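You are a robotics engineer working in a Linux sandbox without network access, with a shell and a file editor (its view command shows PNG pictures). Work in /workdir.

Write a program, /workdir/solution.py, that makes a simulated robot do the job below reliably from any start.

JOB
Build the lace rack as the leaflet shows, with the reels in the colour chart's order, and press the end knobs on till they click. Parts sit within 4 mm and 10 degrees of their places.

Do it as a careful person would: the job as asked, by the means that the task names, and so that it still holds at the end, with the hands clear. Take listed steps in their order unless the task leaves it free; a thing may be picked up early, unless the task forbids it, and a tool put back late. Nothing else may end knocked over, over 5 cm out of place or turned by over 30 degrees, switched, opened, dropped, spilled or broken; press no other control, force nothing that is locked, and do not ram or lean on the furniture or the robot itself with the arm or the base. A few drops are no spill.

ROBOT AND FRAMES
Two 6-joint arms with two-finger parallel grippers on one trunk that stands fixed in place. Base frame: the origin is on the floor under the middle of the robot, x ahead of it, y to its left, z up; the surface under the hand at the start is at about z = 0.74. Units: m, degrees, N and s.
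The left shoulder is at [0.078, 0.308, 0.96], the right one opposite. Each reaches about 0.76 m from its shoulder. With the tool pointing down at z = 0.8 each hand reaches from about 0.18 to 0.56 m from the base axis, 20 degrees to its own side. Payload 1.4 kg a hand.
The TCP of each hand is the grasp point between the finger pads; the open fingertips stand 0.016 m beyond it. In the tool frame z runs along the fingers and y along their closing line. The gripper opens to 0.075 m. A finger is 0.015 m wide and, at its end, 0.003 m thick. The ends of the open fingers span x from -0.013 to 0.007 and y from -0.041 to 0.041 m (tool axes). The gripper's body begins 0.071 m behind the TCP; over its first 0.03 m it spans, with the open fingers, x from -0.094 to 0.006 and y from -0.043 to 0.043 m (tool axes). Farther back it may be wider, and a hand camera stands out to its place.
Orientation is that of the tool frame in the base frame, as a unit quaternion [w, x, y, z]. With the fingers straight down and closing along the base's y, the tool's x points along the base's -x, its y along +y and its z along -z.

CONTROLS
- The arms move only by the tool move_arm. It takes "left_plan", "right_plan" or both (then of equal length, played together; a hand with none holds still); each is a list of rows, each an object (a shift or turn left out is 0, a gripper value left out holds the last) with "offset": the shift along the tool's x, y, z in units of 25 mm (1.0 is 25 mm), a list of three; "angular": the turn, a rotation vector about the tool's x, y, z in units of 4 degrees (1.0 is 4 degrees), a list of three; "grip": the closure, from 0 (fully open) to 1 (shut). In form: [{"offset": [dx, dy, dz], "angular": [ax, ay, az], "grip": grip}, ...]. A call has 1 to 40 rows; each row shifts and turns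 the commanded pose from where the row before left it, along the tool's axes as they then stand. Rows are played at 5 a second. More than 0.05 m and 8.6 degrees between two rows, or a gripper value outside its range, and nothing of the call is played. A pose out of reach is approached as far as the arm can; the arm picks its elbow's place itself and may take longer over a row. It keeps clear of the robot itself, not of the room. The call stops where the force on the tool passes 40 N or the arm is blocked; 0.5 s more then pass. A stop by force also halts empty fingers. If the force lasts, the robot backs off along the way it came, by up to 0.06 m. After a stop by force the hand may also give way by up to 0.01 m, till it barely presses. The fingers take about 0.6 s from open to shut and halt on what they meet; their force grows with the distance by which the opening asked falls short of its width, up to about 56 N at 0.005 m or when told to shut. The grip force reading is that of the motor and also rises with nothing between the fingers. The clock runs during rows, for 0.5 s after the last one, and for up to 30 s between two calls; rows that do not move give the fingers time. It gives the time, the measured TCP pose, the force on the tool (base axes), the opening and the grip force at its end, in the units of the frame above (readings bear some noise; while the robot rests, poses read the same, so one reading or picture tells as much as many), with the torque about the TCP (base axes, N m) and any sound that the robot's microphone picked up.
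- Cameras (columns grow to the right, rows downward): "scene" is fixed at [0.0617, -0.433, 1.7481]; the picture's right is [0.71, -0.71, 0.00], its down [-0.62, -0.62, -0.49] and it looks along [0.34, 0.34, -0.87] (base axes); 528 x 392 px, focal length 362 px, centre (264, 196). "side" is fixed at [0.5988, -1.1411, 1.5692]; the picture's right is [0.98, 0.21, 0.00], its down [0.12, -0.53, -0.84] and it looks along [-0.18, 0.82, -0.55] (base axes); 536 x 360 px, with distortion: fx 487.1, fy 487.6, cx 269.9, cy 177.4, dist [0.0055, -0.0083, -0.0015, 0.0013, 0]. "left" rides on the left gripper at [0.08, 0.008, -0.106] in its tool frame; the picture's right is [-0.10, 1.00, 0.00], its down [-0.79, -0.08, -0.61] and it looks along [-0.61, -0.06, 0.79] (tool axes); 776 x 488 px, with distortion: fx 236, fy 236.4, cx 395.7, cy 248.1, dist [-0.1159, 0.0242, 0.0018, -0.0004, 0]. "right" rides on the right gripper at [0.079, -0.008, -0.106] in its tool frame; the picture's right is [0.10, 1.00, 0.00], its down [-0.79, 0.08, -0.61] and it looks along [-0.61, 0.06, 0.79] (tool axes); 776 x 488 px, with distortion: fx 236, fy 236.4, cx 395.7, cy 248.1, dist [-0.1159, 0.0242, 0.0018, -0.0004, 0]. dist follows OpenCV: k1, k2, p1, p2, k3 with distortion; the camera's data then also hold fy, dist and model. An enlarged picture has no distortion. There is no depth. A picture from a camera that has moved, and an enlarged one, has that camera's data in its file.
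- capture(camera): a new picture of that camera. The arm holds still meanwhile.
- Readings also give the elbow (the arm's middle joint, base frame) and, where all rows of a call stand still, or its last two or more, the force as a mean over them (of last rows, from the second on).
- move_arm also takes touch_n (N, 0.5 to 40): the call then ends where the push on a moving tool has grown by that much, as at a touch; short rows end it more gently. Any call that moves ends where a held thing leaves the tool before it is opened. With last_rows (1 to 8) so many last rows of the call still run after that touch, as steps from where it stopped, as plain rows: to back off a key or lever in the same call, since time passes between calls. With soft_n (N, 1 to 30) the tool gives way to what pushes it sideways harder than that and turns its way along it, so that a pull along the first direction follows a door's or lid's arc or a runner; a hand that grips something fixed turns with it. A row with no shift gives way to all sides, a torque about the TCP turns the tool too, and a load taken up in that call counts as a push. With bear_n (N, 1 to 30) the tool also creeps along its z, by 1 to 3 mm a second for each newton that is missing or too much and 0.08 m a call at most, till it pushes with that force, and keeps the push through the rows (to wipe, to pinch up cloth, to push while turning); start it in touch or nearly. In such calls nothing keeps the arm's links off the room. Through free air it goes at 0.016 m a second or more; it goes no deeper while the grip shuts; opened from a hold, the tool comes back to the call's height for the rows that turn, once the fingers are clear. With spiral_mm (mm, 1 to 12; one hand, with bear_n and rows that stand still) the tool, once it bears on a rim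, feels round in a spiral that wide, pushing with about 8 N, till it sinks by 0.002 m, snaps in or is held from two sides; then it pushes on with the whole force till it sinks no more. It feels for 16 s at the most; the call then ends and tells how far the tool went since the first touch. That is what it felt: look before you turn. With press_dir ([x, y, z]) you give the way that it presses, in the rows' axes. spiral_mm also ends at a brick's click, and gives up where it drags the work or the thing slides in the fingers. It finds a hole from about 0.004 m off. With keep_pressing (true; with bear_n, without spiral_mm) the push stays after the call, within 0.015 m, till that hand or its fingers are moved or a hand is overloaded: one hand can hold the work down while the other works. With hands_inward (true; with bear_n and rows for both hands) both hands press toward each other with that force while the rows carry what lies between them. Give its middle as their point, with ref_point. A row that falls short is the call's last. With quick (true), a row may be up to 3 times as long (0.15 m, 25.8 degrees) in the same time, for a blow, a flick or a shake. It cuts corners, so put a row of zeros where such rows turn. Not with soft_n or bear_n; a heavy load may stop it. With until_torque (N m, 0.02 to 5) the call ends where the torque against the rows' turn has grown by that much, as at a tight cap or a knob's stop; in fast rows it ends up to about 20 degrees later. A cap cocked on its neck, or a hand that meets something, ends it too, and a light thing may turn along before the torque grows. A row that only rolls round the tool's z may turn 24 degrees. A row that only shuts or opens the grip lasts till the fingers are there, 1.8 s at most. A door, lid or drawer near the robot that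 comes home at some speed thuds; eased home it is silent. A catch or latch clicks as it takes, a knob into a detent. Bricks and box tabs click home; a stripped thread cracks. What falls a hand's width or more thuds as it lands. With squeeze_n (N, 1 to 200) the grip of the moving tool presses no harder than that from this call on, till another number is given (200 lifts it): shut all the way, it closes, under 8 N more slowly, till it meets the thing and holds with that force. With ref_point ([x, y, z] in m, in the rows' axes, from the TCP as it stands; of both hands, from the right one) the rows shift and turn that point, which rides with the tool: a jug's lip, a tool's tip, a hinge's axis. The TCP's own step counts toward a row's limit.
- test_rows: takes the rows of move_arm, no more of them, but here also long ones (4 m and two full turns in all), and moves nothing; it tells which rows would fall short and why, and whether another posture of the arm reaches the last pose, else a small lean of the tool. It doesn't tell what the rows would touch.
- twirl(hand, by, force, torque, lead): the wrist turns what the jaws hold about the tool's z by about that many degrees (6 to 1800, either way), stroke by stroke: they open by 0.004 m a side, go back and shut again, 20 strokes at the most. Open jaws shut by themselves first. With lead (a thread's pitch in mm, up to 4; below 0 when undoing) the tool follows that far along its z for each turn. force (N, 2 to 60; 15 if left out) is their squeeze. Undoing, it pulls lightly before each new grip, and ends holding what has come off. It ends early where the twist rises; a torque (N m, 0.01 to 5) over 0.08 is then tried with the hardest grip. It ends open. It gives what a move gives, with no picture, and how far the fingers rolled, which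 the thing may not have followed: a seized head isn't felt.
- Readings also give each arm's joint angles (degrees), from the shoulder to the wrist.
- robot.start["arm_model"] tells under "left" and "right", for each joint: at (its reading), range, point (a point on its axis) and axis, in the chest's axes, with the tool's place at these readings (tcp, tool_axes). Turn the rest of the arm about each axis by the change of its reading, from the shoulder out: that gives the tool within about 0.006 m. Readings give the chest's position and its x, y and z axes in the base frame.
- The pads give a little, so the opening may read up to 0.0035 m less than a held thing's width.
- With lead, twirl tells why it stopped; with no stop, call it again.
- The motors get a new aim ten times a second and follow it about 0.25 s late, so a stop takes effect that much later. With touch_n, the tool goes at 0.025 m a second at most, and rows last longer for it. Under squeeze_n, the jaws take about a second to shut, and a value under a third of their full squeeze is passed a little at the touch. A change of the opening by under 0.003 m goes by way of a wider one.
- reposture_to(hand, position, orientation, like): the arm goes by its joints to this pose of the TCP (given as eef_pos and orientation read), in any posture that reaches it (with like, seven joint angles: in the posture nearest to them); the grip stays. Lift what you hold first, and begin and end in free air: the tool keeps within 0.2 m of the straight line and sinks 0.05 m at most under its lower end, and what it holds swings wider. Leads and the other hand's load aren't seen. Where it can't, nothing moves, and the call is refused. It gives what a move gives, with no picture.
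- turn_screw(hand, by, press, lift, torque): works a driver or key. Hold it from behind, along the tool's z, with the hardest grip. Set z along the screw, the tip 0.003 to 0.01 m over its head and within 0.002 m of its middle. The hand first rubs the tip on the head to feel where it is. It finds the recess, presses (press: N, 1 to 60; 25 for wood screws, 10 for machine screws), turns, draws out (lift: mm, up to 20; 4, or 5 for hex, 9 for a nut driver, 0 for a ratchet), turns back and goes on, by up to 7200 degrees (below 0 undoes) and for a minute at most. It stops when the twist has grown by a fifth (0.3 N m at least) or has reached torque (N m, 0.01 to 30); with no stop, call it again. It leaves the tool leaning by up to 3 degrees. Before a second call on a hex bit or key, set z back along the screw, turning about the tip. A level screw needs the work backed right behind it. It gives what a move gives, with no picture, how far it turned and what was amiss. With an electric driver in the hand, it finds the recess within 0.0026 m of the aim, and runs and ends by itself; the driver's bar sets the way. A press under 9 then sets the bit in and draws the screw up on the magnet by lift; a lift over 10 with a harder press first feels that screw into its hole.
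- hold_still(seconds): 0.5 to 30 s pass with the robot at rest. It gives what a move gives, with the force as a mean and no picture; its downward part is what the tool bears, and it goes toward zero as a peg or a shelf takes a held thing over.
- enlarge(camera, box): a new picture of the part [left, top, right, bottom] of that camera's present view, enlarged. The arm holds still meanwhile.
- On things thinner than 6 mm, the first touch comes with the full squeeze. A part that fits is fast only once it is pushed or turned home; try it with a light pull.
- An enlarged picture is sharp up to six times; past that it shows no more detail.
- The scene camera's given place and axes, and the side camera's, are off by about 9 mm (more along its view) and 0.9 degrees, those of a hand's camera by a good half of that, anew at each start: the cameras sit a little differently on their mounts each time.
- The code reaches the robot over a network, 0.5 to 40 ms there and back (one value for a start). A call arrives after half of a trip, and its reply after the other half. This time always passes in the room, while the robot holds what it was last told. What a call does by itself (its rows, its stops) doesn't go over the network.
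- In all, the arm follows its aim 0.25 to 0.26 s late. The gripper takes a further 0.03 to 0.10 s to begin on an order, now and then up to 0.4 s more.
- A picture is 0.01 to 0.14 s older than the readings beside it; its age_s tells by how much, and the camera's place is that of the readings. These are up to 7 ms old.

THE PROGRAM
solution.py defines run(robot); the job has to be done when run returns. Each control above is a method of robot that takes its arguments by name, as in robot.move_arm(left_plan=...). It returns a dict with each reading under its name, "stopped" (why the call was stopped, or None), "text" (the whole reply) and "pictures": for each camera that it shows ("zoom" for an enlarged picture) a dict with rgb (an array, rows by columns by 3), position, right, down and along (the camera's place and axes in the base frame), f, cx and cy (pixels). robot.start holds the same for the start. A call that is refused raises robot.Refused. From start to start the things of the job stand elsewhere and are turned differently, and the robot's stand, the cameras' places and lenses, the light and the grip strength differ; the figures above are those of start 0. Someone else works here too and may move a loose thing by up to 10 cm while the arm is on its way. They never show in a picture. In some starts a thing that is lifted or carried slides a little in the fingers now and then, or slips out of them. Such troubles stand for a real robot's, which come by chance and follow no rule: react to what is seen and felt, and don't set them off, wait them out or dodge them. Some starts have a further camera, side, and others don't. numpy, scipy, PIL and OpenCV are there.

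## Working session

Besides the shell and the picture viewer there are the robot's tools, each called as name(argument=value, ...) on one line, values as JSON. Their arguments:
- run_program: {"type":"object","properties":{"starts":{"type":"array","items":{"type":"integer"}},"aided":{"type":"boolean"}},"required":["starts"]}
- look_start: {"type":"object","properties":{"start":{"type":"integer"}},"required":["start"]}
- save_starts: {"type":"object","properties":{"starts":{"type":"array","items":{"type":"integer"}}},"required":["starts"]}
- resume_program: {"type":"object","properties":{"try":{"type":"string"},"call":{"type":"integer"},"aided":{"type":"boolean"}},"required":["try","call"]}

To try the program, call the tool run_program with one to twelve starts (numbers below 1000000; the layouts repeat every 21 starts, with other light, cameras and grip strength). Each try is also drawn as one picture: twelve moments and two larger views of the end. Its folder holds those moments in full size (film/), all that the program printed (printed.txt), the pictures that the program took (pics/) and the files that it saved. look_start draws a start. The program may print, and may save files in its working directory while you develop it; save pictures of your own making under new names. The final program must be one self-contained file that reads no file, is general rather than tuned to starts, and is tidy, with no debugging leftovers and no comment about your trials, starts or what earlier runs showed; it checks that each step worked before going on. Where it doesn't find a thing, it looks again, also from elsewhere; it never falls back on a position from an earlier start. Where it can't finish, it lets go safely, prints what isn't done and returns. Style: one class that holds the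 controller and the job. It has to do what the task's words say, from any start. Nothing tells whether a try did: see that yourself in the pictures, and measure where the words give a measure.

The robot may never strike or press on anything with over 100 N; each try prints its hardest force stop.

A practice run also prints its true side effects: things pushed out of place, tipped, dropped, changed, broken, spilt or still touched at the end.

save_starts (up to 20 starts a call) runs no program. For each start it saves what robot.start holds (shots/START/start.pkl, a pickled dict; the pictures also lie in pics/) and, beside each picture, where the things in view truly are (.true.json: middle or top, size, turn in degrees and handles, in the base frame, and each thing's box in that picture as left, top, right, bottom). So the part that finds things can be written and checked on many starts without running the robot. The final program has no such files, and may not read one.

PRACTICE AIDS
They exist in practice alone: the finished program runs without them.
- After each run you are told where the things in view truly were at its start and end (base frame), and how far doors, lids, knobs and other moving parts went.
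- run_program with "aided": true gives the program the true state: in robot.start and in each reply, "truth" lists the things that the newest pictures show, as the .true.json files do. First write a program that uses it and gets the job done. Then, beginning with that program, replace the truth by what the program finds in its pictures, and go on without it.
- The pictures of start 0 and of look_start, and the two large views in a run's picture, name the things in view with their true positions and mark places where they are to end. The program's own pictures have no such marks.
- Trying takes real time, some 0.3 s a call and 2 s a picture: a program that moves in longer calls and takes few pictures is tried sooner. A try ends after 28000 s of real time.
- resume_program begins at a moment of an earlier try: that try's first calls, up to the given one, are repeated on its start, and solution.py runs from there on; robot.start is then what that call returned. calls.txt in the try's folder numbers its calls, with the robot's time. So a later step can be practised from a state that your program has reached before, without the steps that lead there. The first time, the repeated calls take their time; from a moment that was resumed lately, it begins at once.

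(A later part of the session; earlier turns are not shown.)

```bash
cd /workdir/dev; sed -n 331,660p ../solution.py
```

```text
def knob_shape():
    edges, cylinders = turned([(-10.5, 7.5), (-6.5, 11.3), (10.5, 11.3)], 28, [0])
    edges += [circle(x, 11.3, (0, 1), (0, 1), 20, 0) for x in (-0.2, 1.4)] + [circle(10.5, 4.8, (1, 0), (1, 0), 16, 0)]
    return shape(edges, [drum(-8.5, 10.5, 11)], hoops((-10.5, 10.5), 11.3), cylinders, 0.1)


@lru_cache(maxsize=64)
def finger_shape(width):
    """The fingers' outline as their own camera sees it, with the solids of the whole gripper."""
    edges, solids, skin, face = [], [box((-96, 7), (-62, 62), (-300, -59))], [], X - Z
    inner = ((16, -6, 3), (4, -16, 5), (-11, -27, 7.7), (-38, -45, 19.5), (-66, -90, 28))
    for side in (1, -1):
        def at(x, y, z):
            return x, side * (width / MM / 2 + y), z

        for a, b, count in (((6, 0.3, 16), (6, 3.07, 16), 4), ((6, 3.07, 16), (9.3, 5.9, -15.4), 14),
                            ((9.3, 5.9, -15.4), (12.6, 12.4, -40), 16), ((6, 0.3, 16), (-4.8, 0.3, 16), 5),
                            ((-4.8, 0.3, 16), (-16, 0.3, 4), 6), ((-16, 0.3, 4), (-26.5, 0.3, -12), 8),
                            ((-26.5, 0.3, -12), (-39.2, 0.3, -32), 10)):
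            edges.append(straight(at(*a), at(*b), face, face, count, 0))
        for pair in zip(inner, inner[1:]):
            solids.append(solid([at(x, y, z) for z, far, thick in pair for x in (6, far) for y in (0, thick)]))
        for z in np.linspace(16, -66, 10):
            far, thick = (np.interp(-z, [-row[0] for row in inner], [row[k] for row in inner]) for k in (1, 2))
            skin += [at(x, y, z) for x in np.linspace(6, far, 4) for y in (0, thick)]
    body = lattice(np.linspace(-94, 6, 6), np.linspace(-43, 43, 5), (-71, -101))
    camera = np.vstack([lattice((66, 94), (-20, 0, 20), (-120, -92)), lattice((25, 45), [0], [-104])])
    return shape(edges, solids, np.vstack([np.array(skin) * MM, body, camera]))


SHAPES = {'deck': deck_shape(), 'base': base_shape(), 'upright': upright_shape(), **dict.fromkeys(RODS, rod_shape()),
          **dict.fromkeys(REELS, reel_shape()), **dict.fromkeys(KNOBS, knob_shape()),
          'reel tray': tray_shape(116, 136.5, [box((-106, 106), (-116, 116), (0, 13))], CRADLES['reel tray'], reel_shape(),
                                  [circle(x, 29, (x, 0), (0, 1), 14) for x in (-9, 9)]),
          'rod tray': tray_shape(60, 87, [box((x, x + 10), (y - half, y + half), (0, top)) for x in (-28, 40)
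                                          for y, half, top in ((0, 77, 20), (-55, 9, 25), (0, 9, 25), (55, 9, 25))],
                                 CRADLES['rod tray'], rod_shape(),
                                 [straight((-48, y, 0), (65, y, 0), Z, Z, 8, 0) for y in (-4, 4)]
                                 + [straight((-65, y, 0), (-49, y, 0), Z, Z, 8, 0) for y in (-10.5, 10.5)]
                                 + [circle(x, 10, (x + 57, 0), (0, 1), 30) for x in (-65, -49)])}
TABLE_TOP = np.array([box((-500, 1500), (-1500, 1500), (0, TABLE / MM))])
FINISHED_RACK = np.array([box((-80, 66), (y - 38, y + 38), (0, z + 42)) for _, y, z in HOLES / MM])


def distance(points, solids):
    """How far each point lies outside the nearest solid, at the least."""
    return (solids[..., :3] @ points.T + solids[..., 3:]).max(1).min(0, initial=1)


def room(hand, tool, points, solids):
    """How far an arm, and these points that ride with its tool, stay from the solids."""
    return min(distance(apply(tool, points), solids).min(), distance(limbs(hand, tool), solids).min() - BALL)


def hidden(points, eye, solids):
    """Which points have a solid between them and the eye."""
    start = solids[..., :3] @ points.T + solids[..., 3:]
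    rate = (solids[..., :3] @ eye + solids[..., 3])[..., None] - start
    cut = -start / np.where(np.abs(rate) < 1e-12, 1e-12, rate)
    enter, leave = np.where(rate < 0, cut, 0).max(1), np.where(rate < 0, 1, cut).min(1)
    return (np.minimum(leave, 1) > np.maximum(enter, 0)).any(0)


# ---------------------------------------------------------------- pictures

def project(view, points):
    """The pixels of points in the camera's axes; points out of the view go to (-1, -1)."""
    depth = np.maximum(points[..., 2], 0.01)
    x, y = points[..., 0] / depth, points[..., 1] / depth
    k1, k2, p1, p2, k3 = view.dist
    square = np.minimum(x * x + y * y, 6)
    gain = 1 + square * (k1 + square * (k2 + square * k3))
    u = view.fx * (x * gain + 2 * p1 * x * y + p2 * (square + 2 * x * x)) + view.cx
    v = view.fy * (y * gain + 2 * p2 * x * y + p1 * (square + 2 * y * y)) + view.cy
    height, width = view.rgb.shape[:2]
    inside = (points[..., 2] > 0.02) & (square < 5) & (u > 2) & (u < width - 3) & (v > 2) & (v < height - 3)
    return np.where(inside[..., None], np.stack([u, v], -1), -1)


def steps_across(view, pixels, normals, reach):
    """For each pixel the four strongest colour steps along its normal: their offsets and weights."""
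    stride = 2.0 ** max(-1, np.ceil(np.log2(reach / 24)))
    if stride not in view.blurred:
        view.blurred[stride] = cv2.GaussianBlur(np.sqrt(view.rgb.astype(np.float32) + 8), (0, 0), max(0.7, stride))
    offsets = np.arange(-reach - 2 * stride, reach + 2.1 * stride, stride)
    across = pixels[:, None] + offsets[:, None] * normals[:, None]
    profile = 0
    for aside in (-3 * stride, 0, 3 * stride):
        grid = (across + aside * (normals[:, None, ::-1] * [1, -1])).astype(np.float32)
        profile = profile + cv2.remap(view.blurred[stride], grid[..., 0], grid[..., 1], cv2.INTER_LINEAR,
                                      borderMode=cv2.BORDER_REPLICATE) / 3
    slope = norm(profile[:, 4:] - profile[:, :-4], axis=2) / 2
    peaks = np.where((slope[:, 1:-1] > slope[:, :-2]) & (slope[:, 1:-1] >= slope[:, 2:]), slope[:, 1:-1], 0)
    rows, best = np.arange(len(pixels))[:, None], np.argsort(-peaks, 1)[:, :4]
    before, top, after = (slope[rows, best + k] for k in range(3))
    fine = np.clip(0.5 * (before - after) / np.minimum(before - 2 * top + after, -1e-6), -0.5, 0.5)
    strength = peaks[rows, best]
    weights = strength ** 2 / (strength ** 2 + 0.15 ** 2) * np.sqrt(strength / (strength[:, :1] + 1e-6))
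    return offsets[best + 3] + stride * fine, weights


def fit_steps(rates, offsets, weights, centre, start, widths):
    """Robust least squares: rates @ z meets one offset of each row, with z a unit normal about centre."""
    z = start
    for width in widths:
        likely = weights * np.exp(-0.5 * ((offsets - (rates @ z)[:, None]) / width) ** 2)
        share = likely / (likely.sum(1, keepdims=True) + 0.1) / (2 * width) ** 2
        information = rates.T @ (rates * share.sum(1)[:, None])
        z = np.linalg.solve(information + np.eye(len(z)), rates.T @ (share * offsets).sum(1) + centre)
    return SimpleNamespace(z=z, information=information, support=likely.max(1),
                           score=likely.max(1).sum() - 0.5 * np.sum((z - centre) ** 2))


def fit_edges(view, model, placed, prior, solids, rng):
    """Moves a model, placed in the camera's axes with this covariance, onto the picture's edges.

    A seventh unknown is how much thicker the part looks than its model, so that this is not taken for nearness.
    """
    root, z, reach = np.linalg.cholesky(prior), np.zeros(7), None
    own = model.filled + [0, 0, 0, 0.7 * MM]
    while True:
        frame = placed @ nudge(root @ z[:6])
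        eye = inv(frame)[:3, 3]
        edges = np.vstack([model.edges, numbered([e for each in model.cylinders for e in flanks(*each, eye)], 1000)])
        sight = eye - edges[:, :3]
        one, other = (edges[:, 6:9] * sight).sum(1) > 0, (edges[:, 9:12] * sight).sum(1) > 0
        edges = edges[(one | other) & ((edges[:, 12] == 0) | (one != other))]
        swell = unit(edges[:, 6:9] + edges[:, 9:12]) * SWELL
        points = apply(frame, edges[:, :3] + z[6] * swell)
        pixels, ahead = project(view, points), project(view, points + 1e-5 * edges[:, 3:6] @ frame[:3, :3].T)
        shown = (pixels[:, 0] > 0) & (ahead[:, 0] > 0)
        if solids is not None:
            shown &= ~hidden(edges[:, :3], eye, own) & ~hidden(apply(frame, edges[:, :3]), np.zeros(3), solids)
        if shown.sum() < 10:
            return None
        edges, points, pixels = edges[shown], points[shown], pixels[shown]
        normals = unit(ahead[shown] - pixels)[:, ::-1] * [1, -1]
        pull = np.stack([((project(view, points + 1e-6 * axis) - pixels) * normals).sum(1) * 1e6
                         for axis in frame[:3, :3].T], 1).clip(-1e5, 1e5)
        rates = np.c_[np.c_[pull, np.cross(edges[:, :3], pull)] @ root, (pull * swell[shown]).sum(1)]
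        finest = max(0.6, 0.15 * MM * view.fx / np.median(points[:, 2]))
        reach = reach or np.clip(3 * np.percentile(norm(rates, axis=1), 80), 8 * finest, 90)
        offsets, weights = steps_across(view, pixels, normals, reach)
        trials = rng.normal(size=(500, 7)) * rng.uniform(0.3, 1.4, (500, 1))
        trials *= np.minimum(1, rng.uniform(0.2, 0.9, (500, 1)) * reach / np.abs(trials @ rates.T).max(1, keepdims=True))
        misses = offsets[::2] - (trials @ rates[::2].T)[..., None]
        starts = [np.zeros(7), *trials[np.argsort(-(weights[::2] / (1 + (8 * misses / reach) ** 2)).max(2).sum(1))[:6]]]
        widths = np.geomspace(max(reach / 5, 1.4 * finest), max(reach / 16, finest), 7)
        fit = max((fit_steps(rates, offsets, weights, -z, start, widths) for start in starts), key=lambda f: f.score)
        if reach <= 4 * finest:
            break
        z, reach = z + fit.z, max(reach / 2.5, 4 * finest)
    # Each edge may lie a little off the model as a whole, so that thin parts tell little about their distance.
    slack = np.c_[2 * rates[:, 6], (edges[:, 13:] == np.unique(edges[:, 13])) * (SWELL * view.fx / points[:, 2:])]
    none = np.zeros(slack.shape[1])
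    fit = fit_steps(np.c_[rates, slack], offsets, weights, np.r_[-z, none], np.r_[fit.z, none], [finest] * 3)
    z, both, back = (z + fit.z[:7])[:6], fit.information, inv(root)
    information = both[:6, :6] - both[:6, 6:] @ np.linalg.solve(both[6:, 6:] + np.eye(len(none) + 1), both[6:, :6])
    return SimpleNamespace(pose=placed @ nudge(root @ z), information=back.T @ information @ back, pull=back.T @ z,
                           surprise=norm(z), support=fit.support.mean(), count=len(pixels))


def tints(rgb):
    logs = np.log(rgb.astype(np.float32) + 4)
    return np.stack([logs[..., 0] - logs[..., 1], logs[..., 2] - logs[..., 1], logs.mean(-1)], -1)


def likeness(seen, colours):
    """How surely each pixel has one of these colours rather than the table's, from 0 to 1."""
    alike = 0
    for colour in colours:
        tint = np.array(TINTS[colour], np.float32)
        play = 0.05 + 0.22 * norm(tint[:2])
        alike = np.maximum(alike, np.exp(-0.5 * np.square((seen - tint) / np.float32([play, play, 0.3])).sum(-1)))
    table = np.exp(-0.5 * np.square((seen - np.float32([0, 0, -0.15])) / np.float32([0.04, 0.04, 0.3])).sum(-1))
    return alike / (alike + table + 0.1)


def on_table(spot):
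    """The pose of a spot (x, y, yaw) on the table."""
    return pose((spot[0], spot[1], TABLE), Z * spot[2])


def above(frame, height):
    """A part's pose lifted by so much; next to the robot's deck it is also drawn out from under that."""
    return pose(height * (Z + X * np.clip((0.25 - frame[0, 3]) / 0.04, 0, 1))) @ frame


def approach(frame, grasp, height):
    """The tool's pose so high over a grasp on a part, with the part still midway between the fingers' planes."""
    tool, lift = frame @ grasp, above(frame, height)[:3, 3] - frame[:3, 3]
    return pose(lift - tool[:3, 1] * (lift @ tool[:3, 1])) @ tool


def opening(width):
    """How wide the fingers open to take a thing of this width."""
    return min(width + 20 * MM, 2.8 * width, OPEN)


def turns(name):
    """The turns that leave a part as it is."""
    if name in ('base', 'upright'):
        return [np.eye(4)]
    rolls = [spin(X, angle) for angle in range(0, 360, 10)]
    return rolls + [spin(Z, 180) @ roll for roll in rolls if name in REELS]


def holds(name):
    """The tool's poses in a part's axes for carrying it, best first, with the widths in mm between the fingers."""
    if name == 'base':
        return [(downward((SLOT, 0, WALL - MM), yaw, tilt), 53) for tilt in (0, 15, -15, 25) for yaw in (90, -90)]
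    if name == 'upright':
        return [(downward((0, 10 * MM, 121 * MM), 90, tilt), 28) for tilt in (15, 28, 40)]
    if name in RODS:
        return [(downward((13 * MM, 0, high * MM), 180, tilt), 8) for high, tilt in ((9, -20), (9, -10), (12.5, -10))]
    if name in REELS:
        return [(downward(28 * MM * Z, 90) @ pose(3 * MM * X), 18), (spin(Y, 125) @ pose(-14 * MM * Z), 58)]
    return [(spin(Y, 90 + lean) @ pose(-11.5 * MM * Z), 22) for lean in (0, -20, -35, -45, 20, 38, 42)]


PRESSING_HOLDS = [(pose(-14 * MM * X) @ spin(Y, 123), 22)]


def rests(name):
    """The ways in which a part may lie, the one in which it is laid out first."""
    if name in RODS:
        return [pose(24 * MM * Z), pose(7 * MM * Z) @ spin(Y, 3)]
    if name in REELS:
        return [pose(height * MM * Z) @ spin(Y, angle) for height, angle in ((34, 0), (9, 90), (22, 90), (20, 63), (30, 35))]
    if name in KNOBS:
        return [pose(KNOB_HALF * Z) @ spin(Y, angle) for angle in (90, 0)]
    return [np.eye(4)]


def likely_spots(name, rest, view, count, rng):
    """The spots at which a part's silhouette best covers its colour in a picture, with their scores."""
    solids, corners = moved(SHAPES[name].filled, rest), apply(rest, SHAPES[name].edges[:, :3])
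    size = np.ptp(corners, axis=0).max()
    margin = np.clip(size / 12, 8 * MM, 18 * MM)
    cloud = rng.uniform(corners.min(0) - margin, corners.max(0) + margin, (6000, 3))
    depth = distance(cloud, solids)
    probes = np.stack([cloud[depth < -MM][:48], cloud[(depth > margin / 3) & (depth < margin)][:48]], 1).reshape(-1, 3)
    eyes = [[0.35 * np.array([np.cos(a) * np.cos(e), np.sin(a) * np.cos(e), np.sin(e)])
             for e in np.arange(5, 90, 10) * DEG] for a in np.arange(0, 360, 15) * DEG]
    covered = np.array([[hidden(3 * probes - 2 * eye, eye, solids) for eye in row] for row in eyes])
    chart = np.where(view.free, likeness(view.tints, FINISH[name]), -1)

    def sample(points):
        pixels = np.rint(project(view, apply(inv(view.camera), points))).astype(int)
        return np.where(pixels[..., 0] > 0, chart[pixels[..., 1], pixels[..., 0]], -1)

    def score(spots, used):
        place = np.c_[spots[:, :2], np.full(len(spots), TABLE)]
        flat = np.exp(1j * spots[:, 2:]) * (probes[:used, 0] + 1j * probes[:used, 1])
        values = sample(place[:, None] + np.stack([flat.real, flat.imag, 0 * flat.real + probes[:used, 2]], -1))
        eye = unit(view.camera[:3, 3] - place)
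        around = np.rint((np.arctan2(eye[:, 1], eye[:, 0]) - spots[:, 2]) / (15 * DEG)).astype(int) % 24
        inside = covered[around, (np.arcsin(eye[:, 2]) / (10 * DEG)).astype(int).clip(0, 8), :used]
        inside, outside = inside & (values >= 0), ~inside & (values >= 0)
        return ((values * inside).sum(1) / (inside.sum(1) + 0.1 * used)
                - ((values * outside).sum(1) + 0.01 * used) / (outside.sum(1) + 0.03 * used))

    grid = lattice(np.arange(120, 780, 4), np.arange(-720, 780, 4), [TABLE / MM + corners[:, 2].mean() / MM])
    grid = grid[norm(grid[:, :2] - view.camera[:2, 3], axis=1) < 0.42]
    middle = sample(grid)
    best = np.argsort(-middle * rng.uniform(0.4, 1, len(grid)))[:min(1500, (middle > 0.4).sum())]
    yaws = np.arange(0, 360, 360 if abs(rest[2, 0]) > 0.9 else 6 if size > 0.1 else 20) * DEG
    spots = np.c_[np.repeat(grid[best, :2], len(yaws), 0), np.tile(yaws, len(best))]
    for used, kept in ((12, 8000), (32, 2500), (96, 1000)):
        spots = spots[np.argsort(-score(spots, used))[:kept]]
    found = []
    while len(spots) and len(found) < count:
        spot, scale = spots[0], np.array([margin, margin, 3 * margin / size]) / 2
        for shrink in (1, 0.5, 0.25):
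            near = np.vstack([spot, spot + rng.normal(size=(80, 3)) * scale * shrink])
            scores = score(near, 96)
            spot = near[np.argmax(scores)]
        found.append((scores.max(), spot))
        other_way = np.cos(spots[:, 2] - spots[0, 2]) < 0.7 if size > 0.1 else False
        spots = spots[(norm(spots[:, :2] - spots[0, :2], axis=1) > max(size / 4, 25 * MM)) | other_way]
    return found


# ---------------------------------------------------------------- the base's way over the table

def spot_of(frame):
    return np.r_[frame[:2, 3], heading(frame) * DEG]


def room_round_base(spots, points):
    """How far the nearest of these points is from the base's rim, at each spot of the base."""
    local = (points[:, 0] - spots[..., :1] + 1j * (points[:, 1] - spots[..., 1:2])) * np.exp(-1j * spots[..., 2:])
    return np.maximum(np.abs(local.real) - 92.5 * MM, np.abs(local.imag) - 128 * MM).min(-1, initial=1)


def plan_slide(start, fixed, movable, edge):
    """The spots that lead the base to a station: clear of the edge, of fixed points, and if it can of movable ones."""
    def apart(spot):
        miss = spots - spot
        return np.hypot(norm(miss[..., :2], axis=-1), 0.25 * np.sin(miss[..., 2] / 2)) / (10 * MM)

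    spots = lattice(np.arange(260, 660, 10), np.arange(-200, 250, 10), np.arange(-180, 180, 7.5)) * [1, 1, DEG / MM]
    size = (40, 45, 48)
    rooms = [np.concatenate([room_round_base(some, points) for some in np.split(spots, 40)]) for points in (fixed, movable)]
    far = spots[:, 0] + np.abs(np.cos(spots[:, 2])) * 92.5 * MM + np.abs(np.sin(spots[:, 2])) * 128 * MM
    toll = (1 + (np.maximum(25 * MM - rooms[0], 0) / (5 * MM)) ** 2 + 2.0 * (rooms[1] < 20 * MM)
            + (np.maximum(max(0.33, edge + 0.1) - spots[:, 0], 0) / (10 * MM)) ** 2
            + np.maximum(far - 0.57, 0) / (20 * MM))
    cells = np.arange(len(spots))
    steps = np.rint(lattice((-1, 0, 1), (-1, 0, 1), (-1, 0, 1))[:13] / MM).astype(int)
    ends = [np.ravel_multi_index(np.unravel_index(cells, size) + step[:, None], size, ('clip', 'clip', 'wrap'))
            for step in steps]
    costs = [norm(step * [1, 1, 1.6]) * (toll + toll[end]) / 2 for step, end in zip(steps, ends)]
    first = int(np.argmin(apart(start)))
    graph = coo_matrix((np.concatenate(costs), (np.tile(cells, 13), np.concatenate(ends))), (len(cells),) * 2)
    cost, before = dijkstra(graph, False, first, True)
    cost += 6 * np.min([apart(station) for station in STATIONS], 0) ** 2 + 8 * toll
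    cost[first] -= 25
    way = [int(np.argmin(cost))]
    while way[-1] != first:
        way.append(before[way[-1]])
    return np.vstack([start, spots[way[-2::-1]] if len(way) > 1 else spots[:0]])
class LaceRack:
    """The controller and the job."""

    # Each arm's share of the filter, with how far off it may be at first.
    ERRORS = {'joints': np.array([1.2, 1.2, 1.2, 3, 3, 3]) * DEG, 'sag': np.array([0, 0.02, 0.03, 0.06, 0.06, 0]),
              'stand': np.full(3, 3 * MM), 'tool': spread((2, 2, 2), 0.5), 'wobble': spread(1.2, 0.3),
              'camera': spread((4, 4, 7), 0.5)}
```

```bash
cd /workdir/dev; sed -n 661,1075p ../solution.py
```

```text
    def __init__(self, robot):
        self.robot, self.rng = robot, np.random.default_rng(0)
        self.slots, sizes = {}, []
        shares = [((hand, kind), size) for hand in SIDE for kind, size in self.ERRORS.items()]
        for key, size in shares + [(name, np.zeros(6)) for name in SHAPES]:
            self.slots[key] = slice(len(sizes), len(sizes) + len(size))
            sizes += list(size)
        self.state, self.cover = np.zeros(len(sizes)), np.diag(np.square(sizes))
        self.parent, self.local, self.known, self.fallen, self.arms = {}, {}, set(), {}, {}
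        for hand in SIDE:
            tool, picture = self.read_tool(robot.start, hand), robot.start['pictures'][hand]
            self.arms[hand] = SimpleNamespace(
                joints=inverse(hand, tool), command=tool, width=OPEN, held=None, sense=np.zeros(6),
                lead=np.array([-LAG, LAG]), push=np.zeros(6), mount=inv(tool) @ self.read_camera(picture),
                lens=self.make_view(hand, picture), table=None, shut=False, origin=None, way_out=None, blocked=[])
        self.steadied, self.heard, self.edge, self.planned, self.hints = None, '', None, TABLE_TOP[:0], []
        self.put('deck', None, np.eye(4), spread((10, 1, 1.5), (0.2, 0.01, 1)), pose((0.16, 0, 0.82)))

    # ------------------------------------------------------------ what is where

    @staticmethod
    def read_tool(reply, hand):
        w, *axis = unit(np.array(reply[hand + '_orientation'], float))
        return pose(reply[hand + '_eef_pos'], np.eye(3) + 2 * w * skew(axis) + 2 * skew(axis) @ skew(axis))

    @staticmethod
    def read_camera(picture):
        left, _, right = np.linalg.svd(np.array([picture['right'], picture['down'], picture['along']]).T)
        return pose(picture['position'], left @ right)

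    def error(self, hand, kind):
        return self.state[self.slots[hand, kind]]

    def chain(self, name):
        """The true pose of a hand, of (hand, 'camera') or of a part, and how it moves with the filter's state."""
        if name is None:
            return np.eye(4), np.zeros((6, len(self.state)))
        if name in SIDE:
            joints = self.arms[name].joints
            lever = self.levers(name, joints)
            flange, motion = forward(name, joints + self.error(name, 'joints') + lever * self.error(name, 'sag'))
            rates = np.zeros((6, len(self.state)))
            rates[:, self.slots[name, 'joints']], rates[:, self.slots[name, 'sag']] = motion, motion * lever
            rates[:3, self.slots[name, 'stand']] = flange[:3, :3].T
            rates[:, self.slots[name, 'tool']] = rates[:, self.slots[name, 'wobble']] = np.eye(6)
            tool = nudge(self.error(name, 'tool') + self.error(name, 'wobble'))
            return pose(self.error(name, 'stand')) @ flange @ tool, rates
        parent, local = (self.parent[name], self.local[name]) if name in SHAPES else (name[0], self.arms[name[0]].mount)
        frame, rates = self.chain(parent)
        local = local @ nudge(self.state[self.slots[name]])
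        rates = seen_from(local) @ rates
        rates[:, self.slots[name]] = np.eye(6)
        return frame @ local, rates

    @staticmethod
    def levers(hand, joints):
        tool, motion = forward(hand, joints)
        return tool[2, :3] @ motion[:3]

    def where(self, name, seen_by=None):
        return inv(self.chain(seen_by)[0]) @ self.chain(name)[0]

    def joints_for(self, hand, tool):
        """The joint readings at which the tool truly has this pose."""
        flange = pose(-self.error(hand, 'stand')) @ tool @ inv(nudge(self.error(hand, 'tool') + self.error(hand, 'wobble')))
        joints = inverse(hand, flange) - self.error(hand, 'joints')
        return joints - self.levers(hand, joints) * self.error(hand, 'sag')

    def tool_at(self, hand, joints):
        """The true pose of the tool at these joint readings."""
        true = joints + self.error(hand, 'joints') + self.levers(hand, joints) * self.error(hand, 'sag')
        return (pose(self.error(hand, 'stand')) @ forward(hand, true)[0]
                @ nudge(self.error(hand, 'tool') + self.error(hand, 'wobble')))

    def put(self, name, parent, local, doubt, axes=None):
        """Starts a part's estimate afresh: on the table (parent None), in a hand or on another part."""
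        slot = self.slots[name]
        self.parent[name], self.local[name] = parent, local
        self.state[slot] = self.cover[slot] = self.cover[:, slot] = 0
        self.known.add(name)
        self.loosen(name, doubt, axes)

    def lose(self, name):
        """Notes that a part is not where it was thought to be, and gives up the step."""
        self.known.discard(name)
        raise Trouble('the %s is not where it was' % name)

    def attach(self, name, parent, nominal=None, kept=np.ones(6)):
        """Hands a part over to a new parent. In all but the kept motions it takes the nominal pose there."""
        placed, rates = self.relative(name, parent)
        local = placed if nominal is None else nudge(kept * gap(np.eye(4), placed @ inv(nominal))) @ nominal
        change, slot = np.eye(len(self.state)), self.slots[name]
        change[slot] = seen_from(local) * kept @ seen_from(inv(placed)) @ rates
        self.parent[name], self.local[name], self.state[slot] = parent, local, 0
        self.cover = change @ self.cover @ change.T

    def loosen(self, key, doubt, axes=None):
        """Adds doubt to an estimate, in its own axes or in those given."""
        root = np.diag(doubt) if axes is None else seen_from(inv(axes) @ self.where(key)) * doubt
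        self.cover[self.slots[key], self.slots[key]] += root @ root.T

    def take_joints(self, hand, joints):
        """Notes a new reading. The play in the joints forgets itself as the arm moves."""
        arm, slot = self.arms[hand], self.slots[hand, 'wobble']
        kept = np.exp(-np.maximum(np.abs(joints - arm.joints) - 0.15 * DEG, 0).sum() / (25 * DEG))
        self.state[slot] *= kept
        self.cover[slot] *= kept
        self.cover[:, slot] *= kept
        self.loosen((hand, 'wobble'), self.ERRORS['wobble'] * np.sqrt(1 - kept ** 2))
        arm.joints = joints

    def solids(self, leave_out=()):
        """The solids of all known parts but those left out, in the base frame."""
        found = [moved(SHAPES[name].solids, self.where(name)) for name in sorted(self.known - set(leave_out))]
        return np.vstack(found + [self.planned])

    def obstacles(self, leave_out=()):
        return np.vstack([self.solids(leave_out), TABLE_TOP])

    @contextmanager
    def foreseeing(self, way):
        """Counts the finished rack among the obstacles, at the end of the base's way if one is given."""
        self.planned = TABLE_TOP[:0] if way is None else moved(FINISHED_RACK, on_table(way[-1]))
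        yield
        self.planned = TABLE_TOP[:0]

    def outline(self, names):
        """Points on the skin of those of these parts that are known."""
        return np.vstack([apply(self.where(name), SHAPES[name].skin) for name in names if name in self.known]
                         + [np.zeros((0, 3))])

    def hand_solids(self, hand):
        return moved(finger_shape(self.arms[hand].width).solids, self.where(hand))

    # ------------------------------------------------------------ measuring

    @staticmethod
    def make_view(hand, picture):
        return SimpleNamespace(hand=hand, rgb=picture['rgb'], fx=picture['f'], fy=picture.get('fy', picture['f']),
                               cx=picture['cx'], cy=picture['cy'], dist=picture.get('dist', np.zeros(5)), blurred={})

    def window(self, hand, points, border=12):
        """The part of a hand's view that shows these points, or None where that is most of it."""
        lens = self.arms[hand].lens
        pixels = project(lens, apply(inv(self.where((hand, 'camera'))), points))
        pixels, size = pixels[pixels[:, 0] > 0], np.array(lens.rgb.shape[1::-1])
        part = max(((np.ptp(pixels, axis=0) + 2 * border) / size).max(), 1 / 5) if len(pixels) else 1
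        if part > 0.6:
            return None
        corner = np.clip((pixels.min(0) + pixels.max(0) - part * size) / 2, 0, (1 - part) * size)
        return [int(v) for v in np.r_[corner, corner + part * size]]

    def picture(self, hand, window=None):
        """A picture from a hand's camera, enlarged if a window is given."""
        arm = self.arms[hand]
        if window:
            picture = self.robot.enlarge(camera=hand, box=window)['pictures']['zoom']
        else:
            picture = self.robot.capture(camera=hand)['pictures'][hand]
        self.take_joints(hand, inverse(hand, self.read_camera(picture) @ inv(arm.mount)))
        view = self.make_view(hand, picture)
        view.joints, view.width = arm.joints, arm.width
        return view

    def in_front(self, view, leave_out=()):
        """All that may hide a part, in the camera's axes."""
        hands = [self.hand_solids(hand) - [0, 0, 0, 1.5 * MM] for hand in SIDE]
        parts = self.solids(leave_out) + [0, 0, 0, 0.3 * MM]
        return moved(np.vstack(hands + [parts]), inv(self.where((view.hand, 'camera'))))

    def relative(self, name, seen_by):
        """A pose in another's axes, and how it moves with the filter's state."""
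        (frame, rates), (origin, origin_rates) = self.chain(name), self.chain(seen_by)
        placed = inv(origin) @ frame
        return placed, rates - seen_from(placed) @ origin_rates

    def match(self, view, name):
        """Fits a part's edges, or the hand's own fingers, to a picture without changing the estimate."""
        own = name in SIDE
        placed, rates = self.relative(name, (view.hand, 'camera'))
        noise = np.diag(spread(0.25, 0.12) ** 2)
        fit = fit_edges(view, finger_shape(self.arms[name].width) if own else SHAPES[name], placed,
                        rates @ self.cover @ rates.T + noise, None if own else self.in_front(view, [name]), self.rng)
        if fit:
            fit.name, fit.camera, fit.noise = name, (view.hand, 'camera'), noise
        return fit

    def accept(self, fit):
        """Updates the filter with a fit."""
        before = self.state.copy()
        for _ in range(3):
            placed, rates = self.relative(fit.name, fit.camera)
            shared = self.cover @ rates.T
            gain = shared @ inv(np.eye(6) + fit.information @ (rates @ shared + fit.noise))
            miss = gap(placed, fit.pose) + rates @ (self.state - before)
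            self.state = before + gain @ (fit.information @ miss + fit.pull)
        self.cover = self.cover - gain @ fit.information @ shared.T
        self.cover = (self.cover + self.cover.T) / 2

    def allow_shift(self, name):
        """Adds the doubt by which a part may have slid in the fingers, or shifted where it lies."""
        parent = self.parent[name]
        if parent in SIDE:
            self.loosen(name, spread((4, 0.5, 4), (2, 9, 2)), self.where(parent))
        elif parent == 'base':
            self.loosen(name, spread((2, 2, 0.5), (0.3, 2.5, 0.7)))
        elif parent == 'upright':
            self.loosen(name, spread((4, 0.5, 1), (0.1, 2, 1)), self.where(parent) @ pose(HOLES[RODS.index(name)]))
        elif parent in RODS:
            self.loosen(name, spread((4, 1.5, 1.5), 3))
        else:
            self.loosen(name, spread((6, 6, 3), (0.5, 0.5, 3)), pose(self.where(name)[:3, 3]))

    def measure(self, view, name, least=0.45):
        """Measures a part in a picture, and tells whether it is there. A held or ill-fitting one may have shifted."""
        fit = self.match(view, name)
        if not fit:
            return False
        support, parent = fit.support * (fit.surprise < 4), self.parent.get(name)
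        # Seen along the fingers, the tip of a held rod is easily mistaken for an edge behind it.
        if name in SHAPES and (support < 0.55 or parent in SIDE) and not (name in RODS and parent == view.hand):
            cover, rays = self.cover.copy(), unit(apply(self.where(name, fit.camera), SHAPES[name].skin))
            self.allow_shift(name)
            wider = self.match(view, name) or fit
            aside = norm(np.cross(rays, apply(wider.pose, SHAPES[name].skin)), axis=1).max()
            if wider.support > max(least + 0.05, support + 0.14) and (aside > 1.5 * MM or support < least):
                fit = wider
            else:
                self.cover = cover
        good = fit.support >= least and fit.surprise < 6
        if good:
            self.accept(fit)
        return good

    def close_up(self, hand, names, border=12):
        points = np.vstack([apply(self.where(name), SHAPES[name].edges[:, :3]) for name in names])
        return self.picture(hand, self.window(hand, points, border))

    def check_hold(self, hand):
        """Looks closely at a held part, which may have slid in the fingers."""
        name = self.arms[hand].held
        for border in (18, 35, 60):
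            if self.measure(self.close_up(hand, [name], border), name):
                return
            self.loosen(name, spread((7, 0.5, 7), (2, 14, 2)), self.where(hand))
        raise Trouble('the %s does not sit well in the fingers' % name)

    def look(self, hand, names, points=None):
        """Takes a picture, enlarged on the points or else on the parts, and returns the parts that it confirms."""
        view = self.close_up(hand, names) if points is None else self.picture(hand, self.window(hand, points))
        return [name for name in names if self.measure(view, name)]
    # ------------------------------------------------------------ moving

    def send(self, **plans):
        """Plays rows for one hand or both, and returns the reply."""
        count = max(len(rows) for rows in plans.values())
        for first in range(0, count, 40):
            reply = self.robot.move_arm(**{hand + '_plan': (rows + [{}] * count)[first:min(first + 40, count)]
                                           for hand, rows in plans.items()})
            self.heard += ' '.join(line for line in reply['text'].splitlines() if 'heard' in line)
            short = 'out of reach' in reply['text']
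            for hand in SIDE if reply['stopped'] else plans:
                arm, tool = self.arms[hand], self.read_tool(reply, hand)
                self.take_joints(hand, inverse(hand, tool))
                arm.width = min(reply[hand + '_grip_width'], OPEN)
                if (reply['stopped'] or short) and hand in plans:
                    off = np.abs(inverse(hand, arm.command) - arm.joints).max()
                    arm.command, arm.sense, arm.push = tool, np.zeros(6), np.zeros(6)
                    if reply['stopped']:
                        self.avoid(hand)
                    else:
                        self.restart(hand, reply)
                        if off > 4 * DEG and count > 1:
                            raise Trouble('the %s hand falls short of its aim' % hand)
                if arm.held and arm.width < 2 * MM:
                    raise Trouble('the %s has slipped from the fingers' % arm.held)
            if reply['stopped']:
                raise Trouble('the arm stopped: %s' % reply['stopped'])
        return reply

    def avoid(self, hand):
        """Notes that a hand has run into something, so that it comes otherwise next time."""
        self.arms[hand].blocked.append(self.where(hand))
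        self.arms[hand].lead = np.array([-LAG, LAG])

    def restart(self, hand, reply):
        """Makes the pose that was read the commanded one, after the robot has not followed its rows."""
        try:
            reply = self.robot.reposture_to(hand=hand, position=reply[hand + '_eef_pos'],
                                            orientation=reply[hand + '_orientation'], like=reply[hand + '_joint angles'])
        except self.robot.Refused as refusal:
            print('the command of the %s hand is not set anew: %s' % (hand, refusal))

    def rows_along(self, hand, path, push):
        """The rows that lead the joints along a path, allowing for their friction and the load.

        The tool's push on what it touches changes evenly to the given force, which a torque may follow.
        """
        arm = self.arms[hand]
        anchor, rows, push = arm.joints, [], np.r_[push, np.zeros(6)][:6]
        weight = SHAPES[arm.held].weight if arm.held else 0
        middle = apply(self.where(arm.held, hand), SHAPES[arm.held].middle) if arm.held else np.zeros(3)
        for i, joints in enumerate(path):
            moving = np.abs(joints - anchor) > 0.08 * DEG
            arm.sense, anchor = np.where(moving, np.sign(joints - anchor), arm.sense), np.where(moving, joints, anchor)
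            tool, motion = forward(hand, joints)
            force, torque = (arm.push + (push - arm.push) * (i + 1) / len(path)).reshape(2, 3) @ tool[:3, :3]
            load = weight * tool[2, :3]
            lead = arm.lead.mean(0) + arm.sense * (arm.lead[1] - arm.lead[0]) / 2
            aim = joints + lead + motion.T @ np.r_[force + load, torque + np.cross(middle, load)] / STIFFNESS
            rows += self.rows_to(hand, forward(hand, np.clip(aim, LOWEST - 3 * DEG, HIGHEST + 3 * DEG))[0])
        arm.push = push
        return rows

    def play(self, hand, path, push=None):
        """Follows a path of the joints. With no push given it lies in free air, where the friction is learnt."""
        arm = self.arms[hand]
        stirred = np.abs(np.array(path) - arm.joints).max(0) > 0.08 * DEG
        reply = self.send(**{hand: self.rows_along(hand, path, 0 if push is None else push)})
        if push is None:
            miss = np.clip(path[-1] - arm.joints, -1.5 * DEG, 1.5 * DEG) * stirred
            arm.lead += miss * np.where(arm.sense == [[-1], [1]], 0.7, 0.35)
            half = np.clip((arm.lead[1] - arm.lead[0]) / 2, 0.5 * LAG, 1.4 * LAG)
            arm.lead = np.clip(arm.lead.mean(0), -3 * DEG, 3 * DEG) + np.array([-half, half])
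        return reply

    def rows_to(self, hand, goal):
        arm = self.arms[hand]
        step = gap(arm.command, goal)
        count = int(max(norm(step[:3]) / 0.048, norm(step[3:]) / (8.3 * DEG))) + 1
        arm.command = goal
        return [{'offset': [float(v) for v in step[:3] @ pose(turn=step[3:] * i / count)[:3, :3] / count / 0.025],
                 'angular': [float(v) for v in step[3:] / count / (4 * DEG)]} for i in range(count)]

    def line(self, hand, goal, pace=15 * MM, push=None):
        """Moves the tool straight to a pose, by about pace a row."""
        start = self.where(hand)
        step = gap(start, goal)
        count = int(max(norm(step[:3]), 0.2 * norm(step[3:])) / pace) + 2
        path = [self.joints_for(hand, start @ nudge(step * part)) for part in eased(count)]
        return self.play(hand, np.clip(path, LOWEST - 2 * DEG, HIGHEST + 2 * DEG), push)

    def settle(self, hand, goal, within=1.5 * MM):
        """Corrects until the tool is at its goal, but does not press on what holds it back."""
        miss = np.inf
        for _ in range(4):
            before, miss = miss, norm(gap(self.where(hand), goal)[:3])
            if miss < within:
                break
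            if miss > max(0.8 * before, 6 * MM):
                self.avoid(hand)
                raise Trouble('something holds the %s hand back' % hand)
            self.play(hand, [self.joints_for(hand, goal)])

    def grip(self, hand, width):
        """Opens the fingers to a width, or shuts them with 0, and returns the width that they have then."""
        self.arms[hand].shut = not width
        self.send(**{hand: [{'grip': float(1 - min(width / OPEN, 1))}]})
        return self.arms[hand].width

    def skin(self, hand, width=None):
        """Points on the hand and on what it holds, in the tool's axes."""
        arm = self.arms[hand]
        points = finger_shape(arm.width if width is None else width).skin
        return np.vstack([points, apply(self.where(arm.held, hand), SHAPES[arm.held].skin)]) if arm.held else points

    def travel(self, hand, goal, pace=28 * MM):
        """Goes by the joints to a pose or to joint angles, arching over whatever stands in the way."""
        arm = self.arms[hand]
        start, end = arm.joints, np.clip(goal if goal.ndim == 1 else self.joints_for(hand, goal), LOWEST, HIGHEST)
        points, solids = self.skin(hand), np.vstack([self.obstacles([arm.held]), self.hand_solids(OTHER[hand])])

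        def free(joints):
            return room(hand, self.tool_at(hand, joints), points, solids)

        def way(parts, lift):
            rise = np.minimum(1, 5 * np.minimum(parts, 1 - parts))
            across = np.clip((parts - 0.08) / 0.84, 0, 1) if lift else parts
            path = start + across[:, None] * (end - start)
            path[:, 1] -= lift * DEG * np.sin(rise * np.pi / 2)
            return path

        parts = np.linspace(0, 1, 21)
        wanted = np.minimum(25 * MM, np.minimum(free(start) + 0.1 * parts, free(end) + 0.1 * (1 - parts)) - 2 * MM)
        best = -np.inf, 0
        for lift in (0, 6, 12, 18, 25, 32):
            best = max(best, (min(free(joints) - need for joints, need in zip(way(parts, lift), wanted)), -lift))
            if best[0] >= 0:
                break
        tools = [forward(hand, joints)[0] for joints in way(parts, -best[1])]
        steps = np.array([gap(a, b) for a, b in zip(tools, tools[1:])])
        length = np.r_[0, np.cumsum(np.maximum(norm(steps[:, :3], axis=1), 0.28 * norm(steps[:, 3:], axis=1)) + 1e-6)]
        count = int(length[-1] / pace) + 3
        self.play(hand, way(np.interp(eased(count) * length[-1], length, parts), -best[1]))
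        if np.abs(end - arm.joints).max() > 3 * DEG:
            arm.command, arm.lead = forward(hand, arm.joints)[0], np.array([-LAG, LAG])
            self.play(hand, [end])

    def park(self, hand):
        rest = np.array([25 * SIDE[hand], -8, 100, 76, 0, 25 * SIDE[hand]]) * DEG
        if np.abs(self.arms[hand].joints - rest).max() > 5 * DEG:
            self.travel(hand, rest)


    # ------------------------------------------------------------ finding

    def sweep(self, hand, aside=0):
        """Pictures of the hand's side of the table. The first time, the fingers show how the camera sits."""
        arm, side, views, fingers = self.arms[hand], SIDE[hand], [], []
        self.grip(hand, OPEN)
        window = self.window(hand, apply(self.where(hand), finger_shape(OPEN).edges[:, :3]), 25)
        for x, y, yaw, tilt in ((0.29, 0.4, 5, 10), (0.43, 0.34, 65, 5), (0.3, 0.06, -10, 10), (0.41, 0.17, -65, 5)):
            self.travel(hand, downward((x, (y + 0.1 * aside) * side, 1.01), (yaw - 25 * aside) * side, tilt))
            views.append(self.picture(hand))
```

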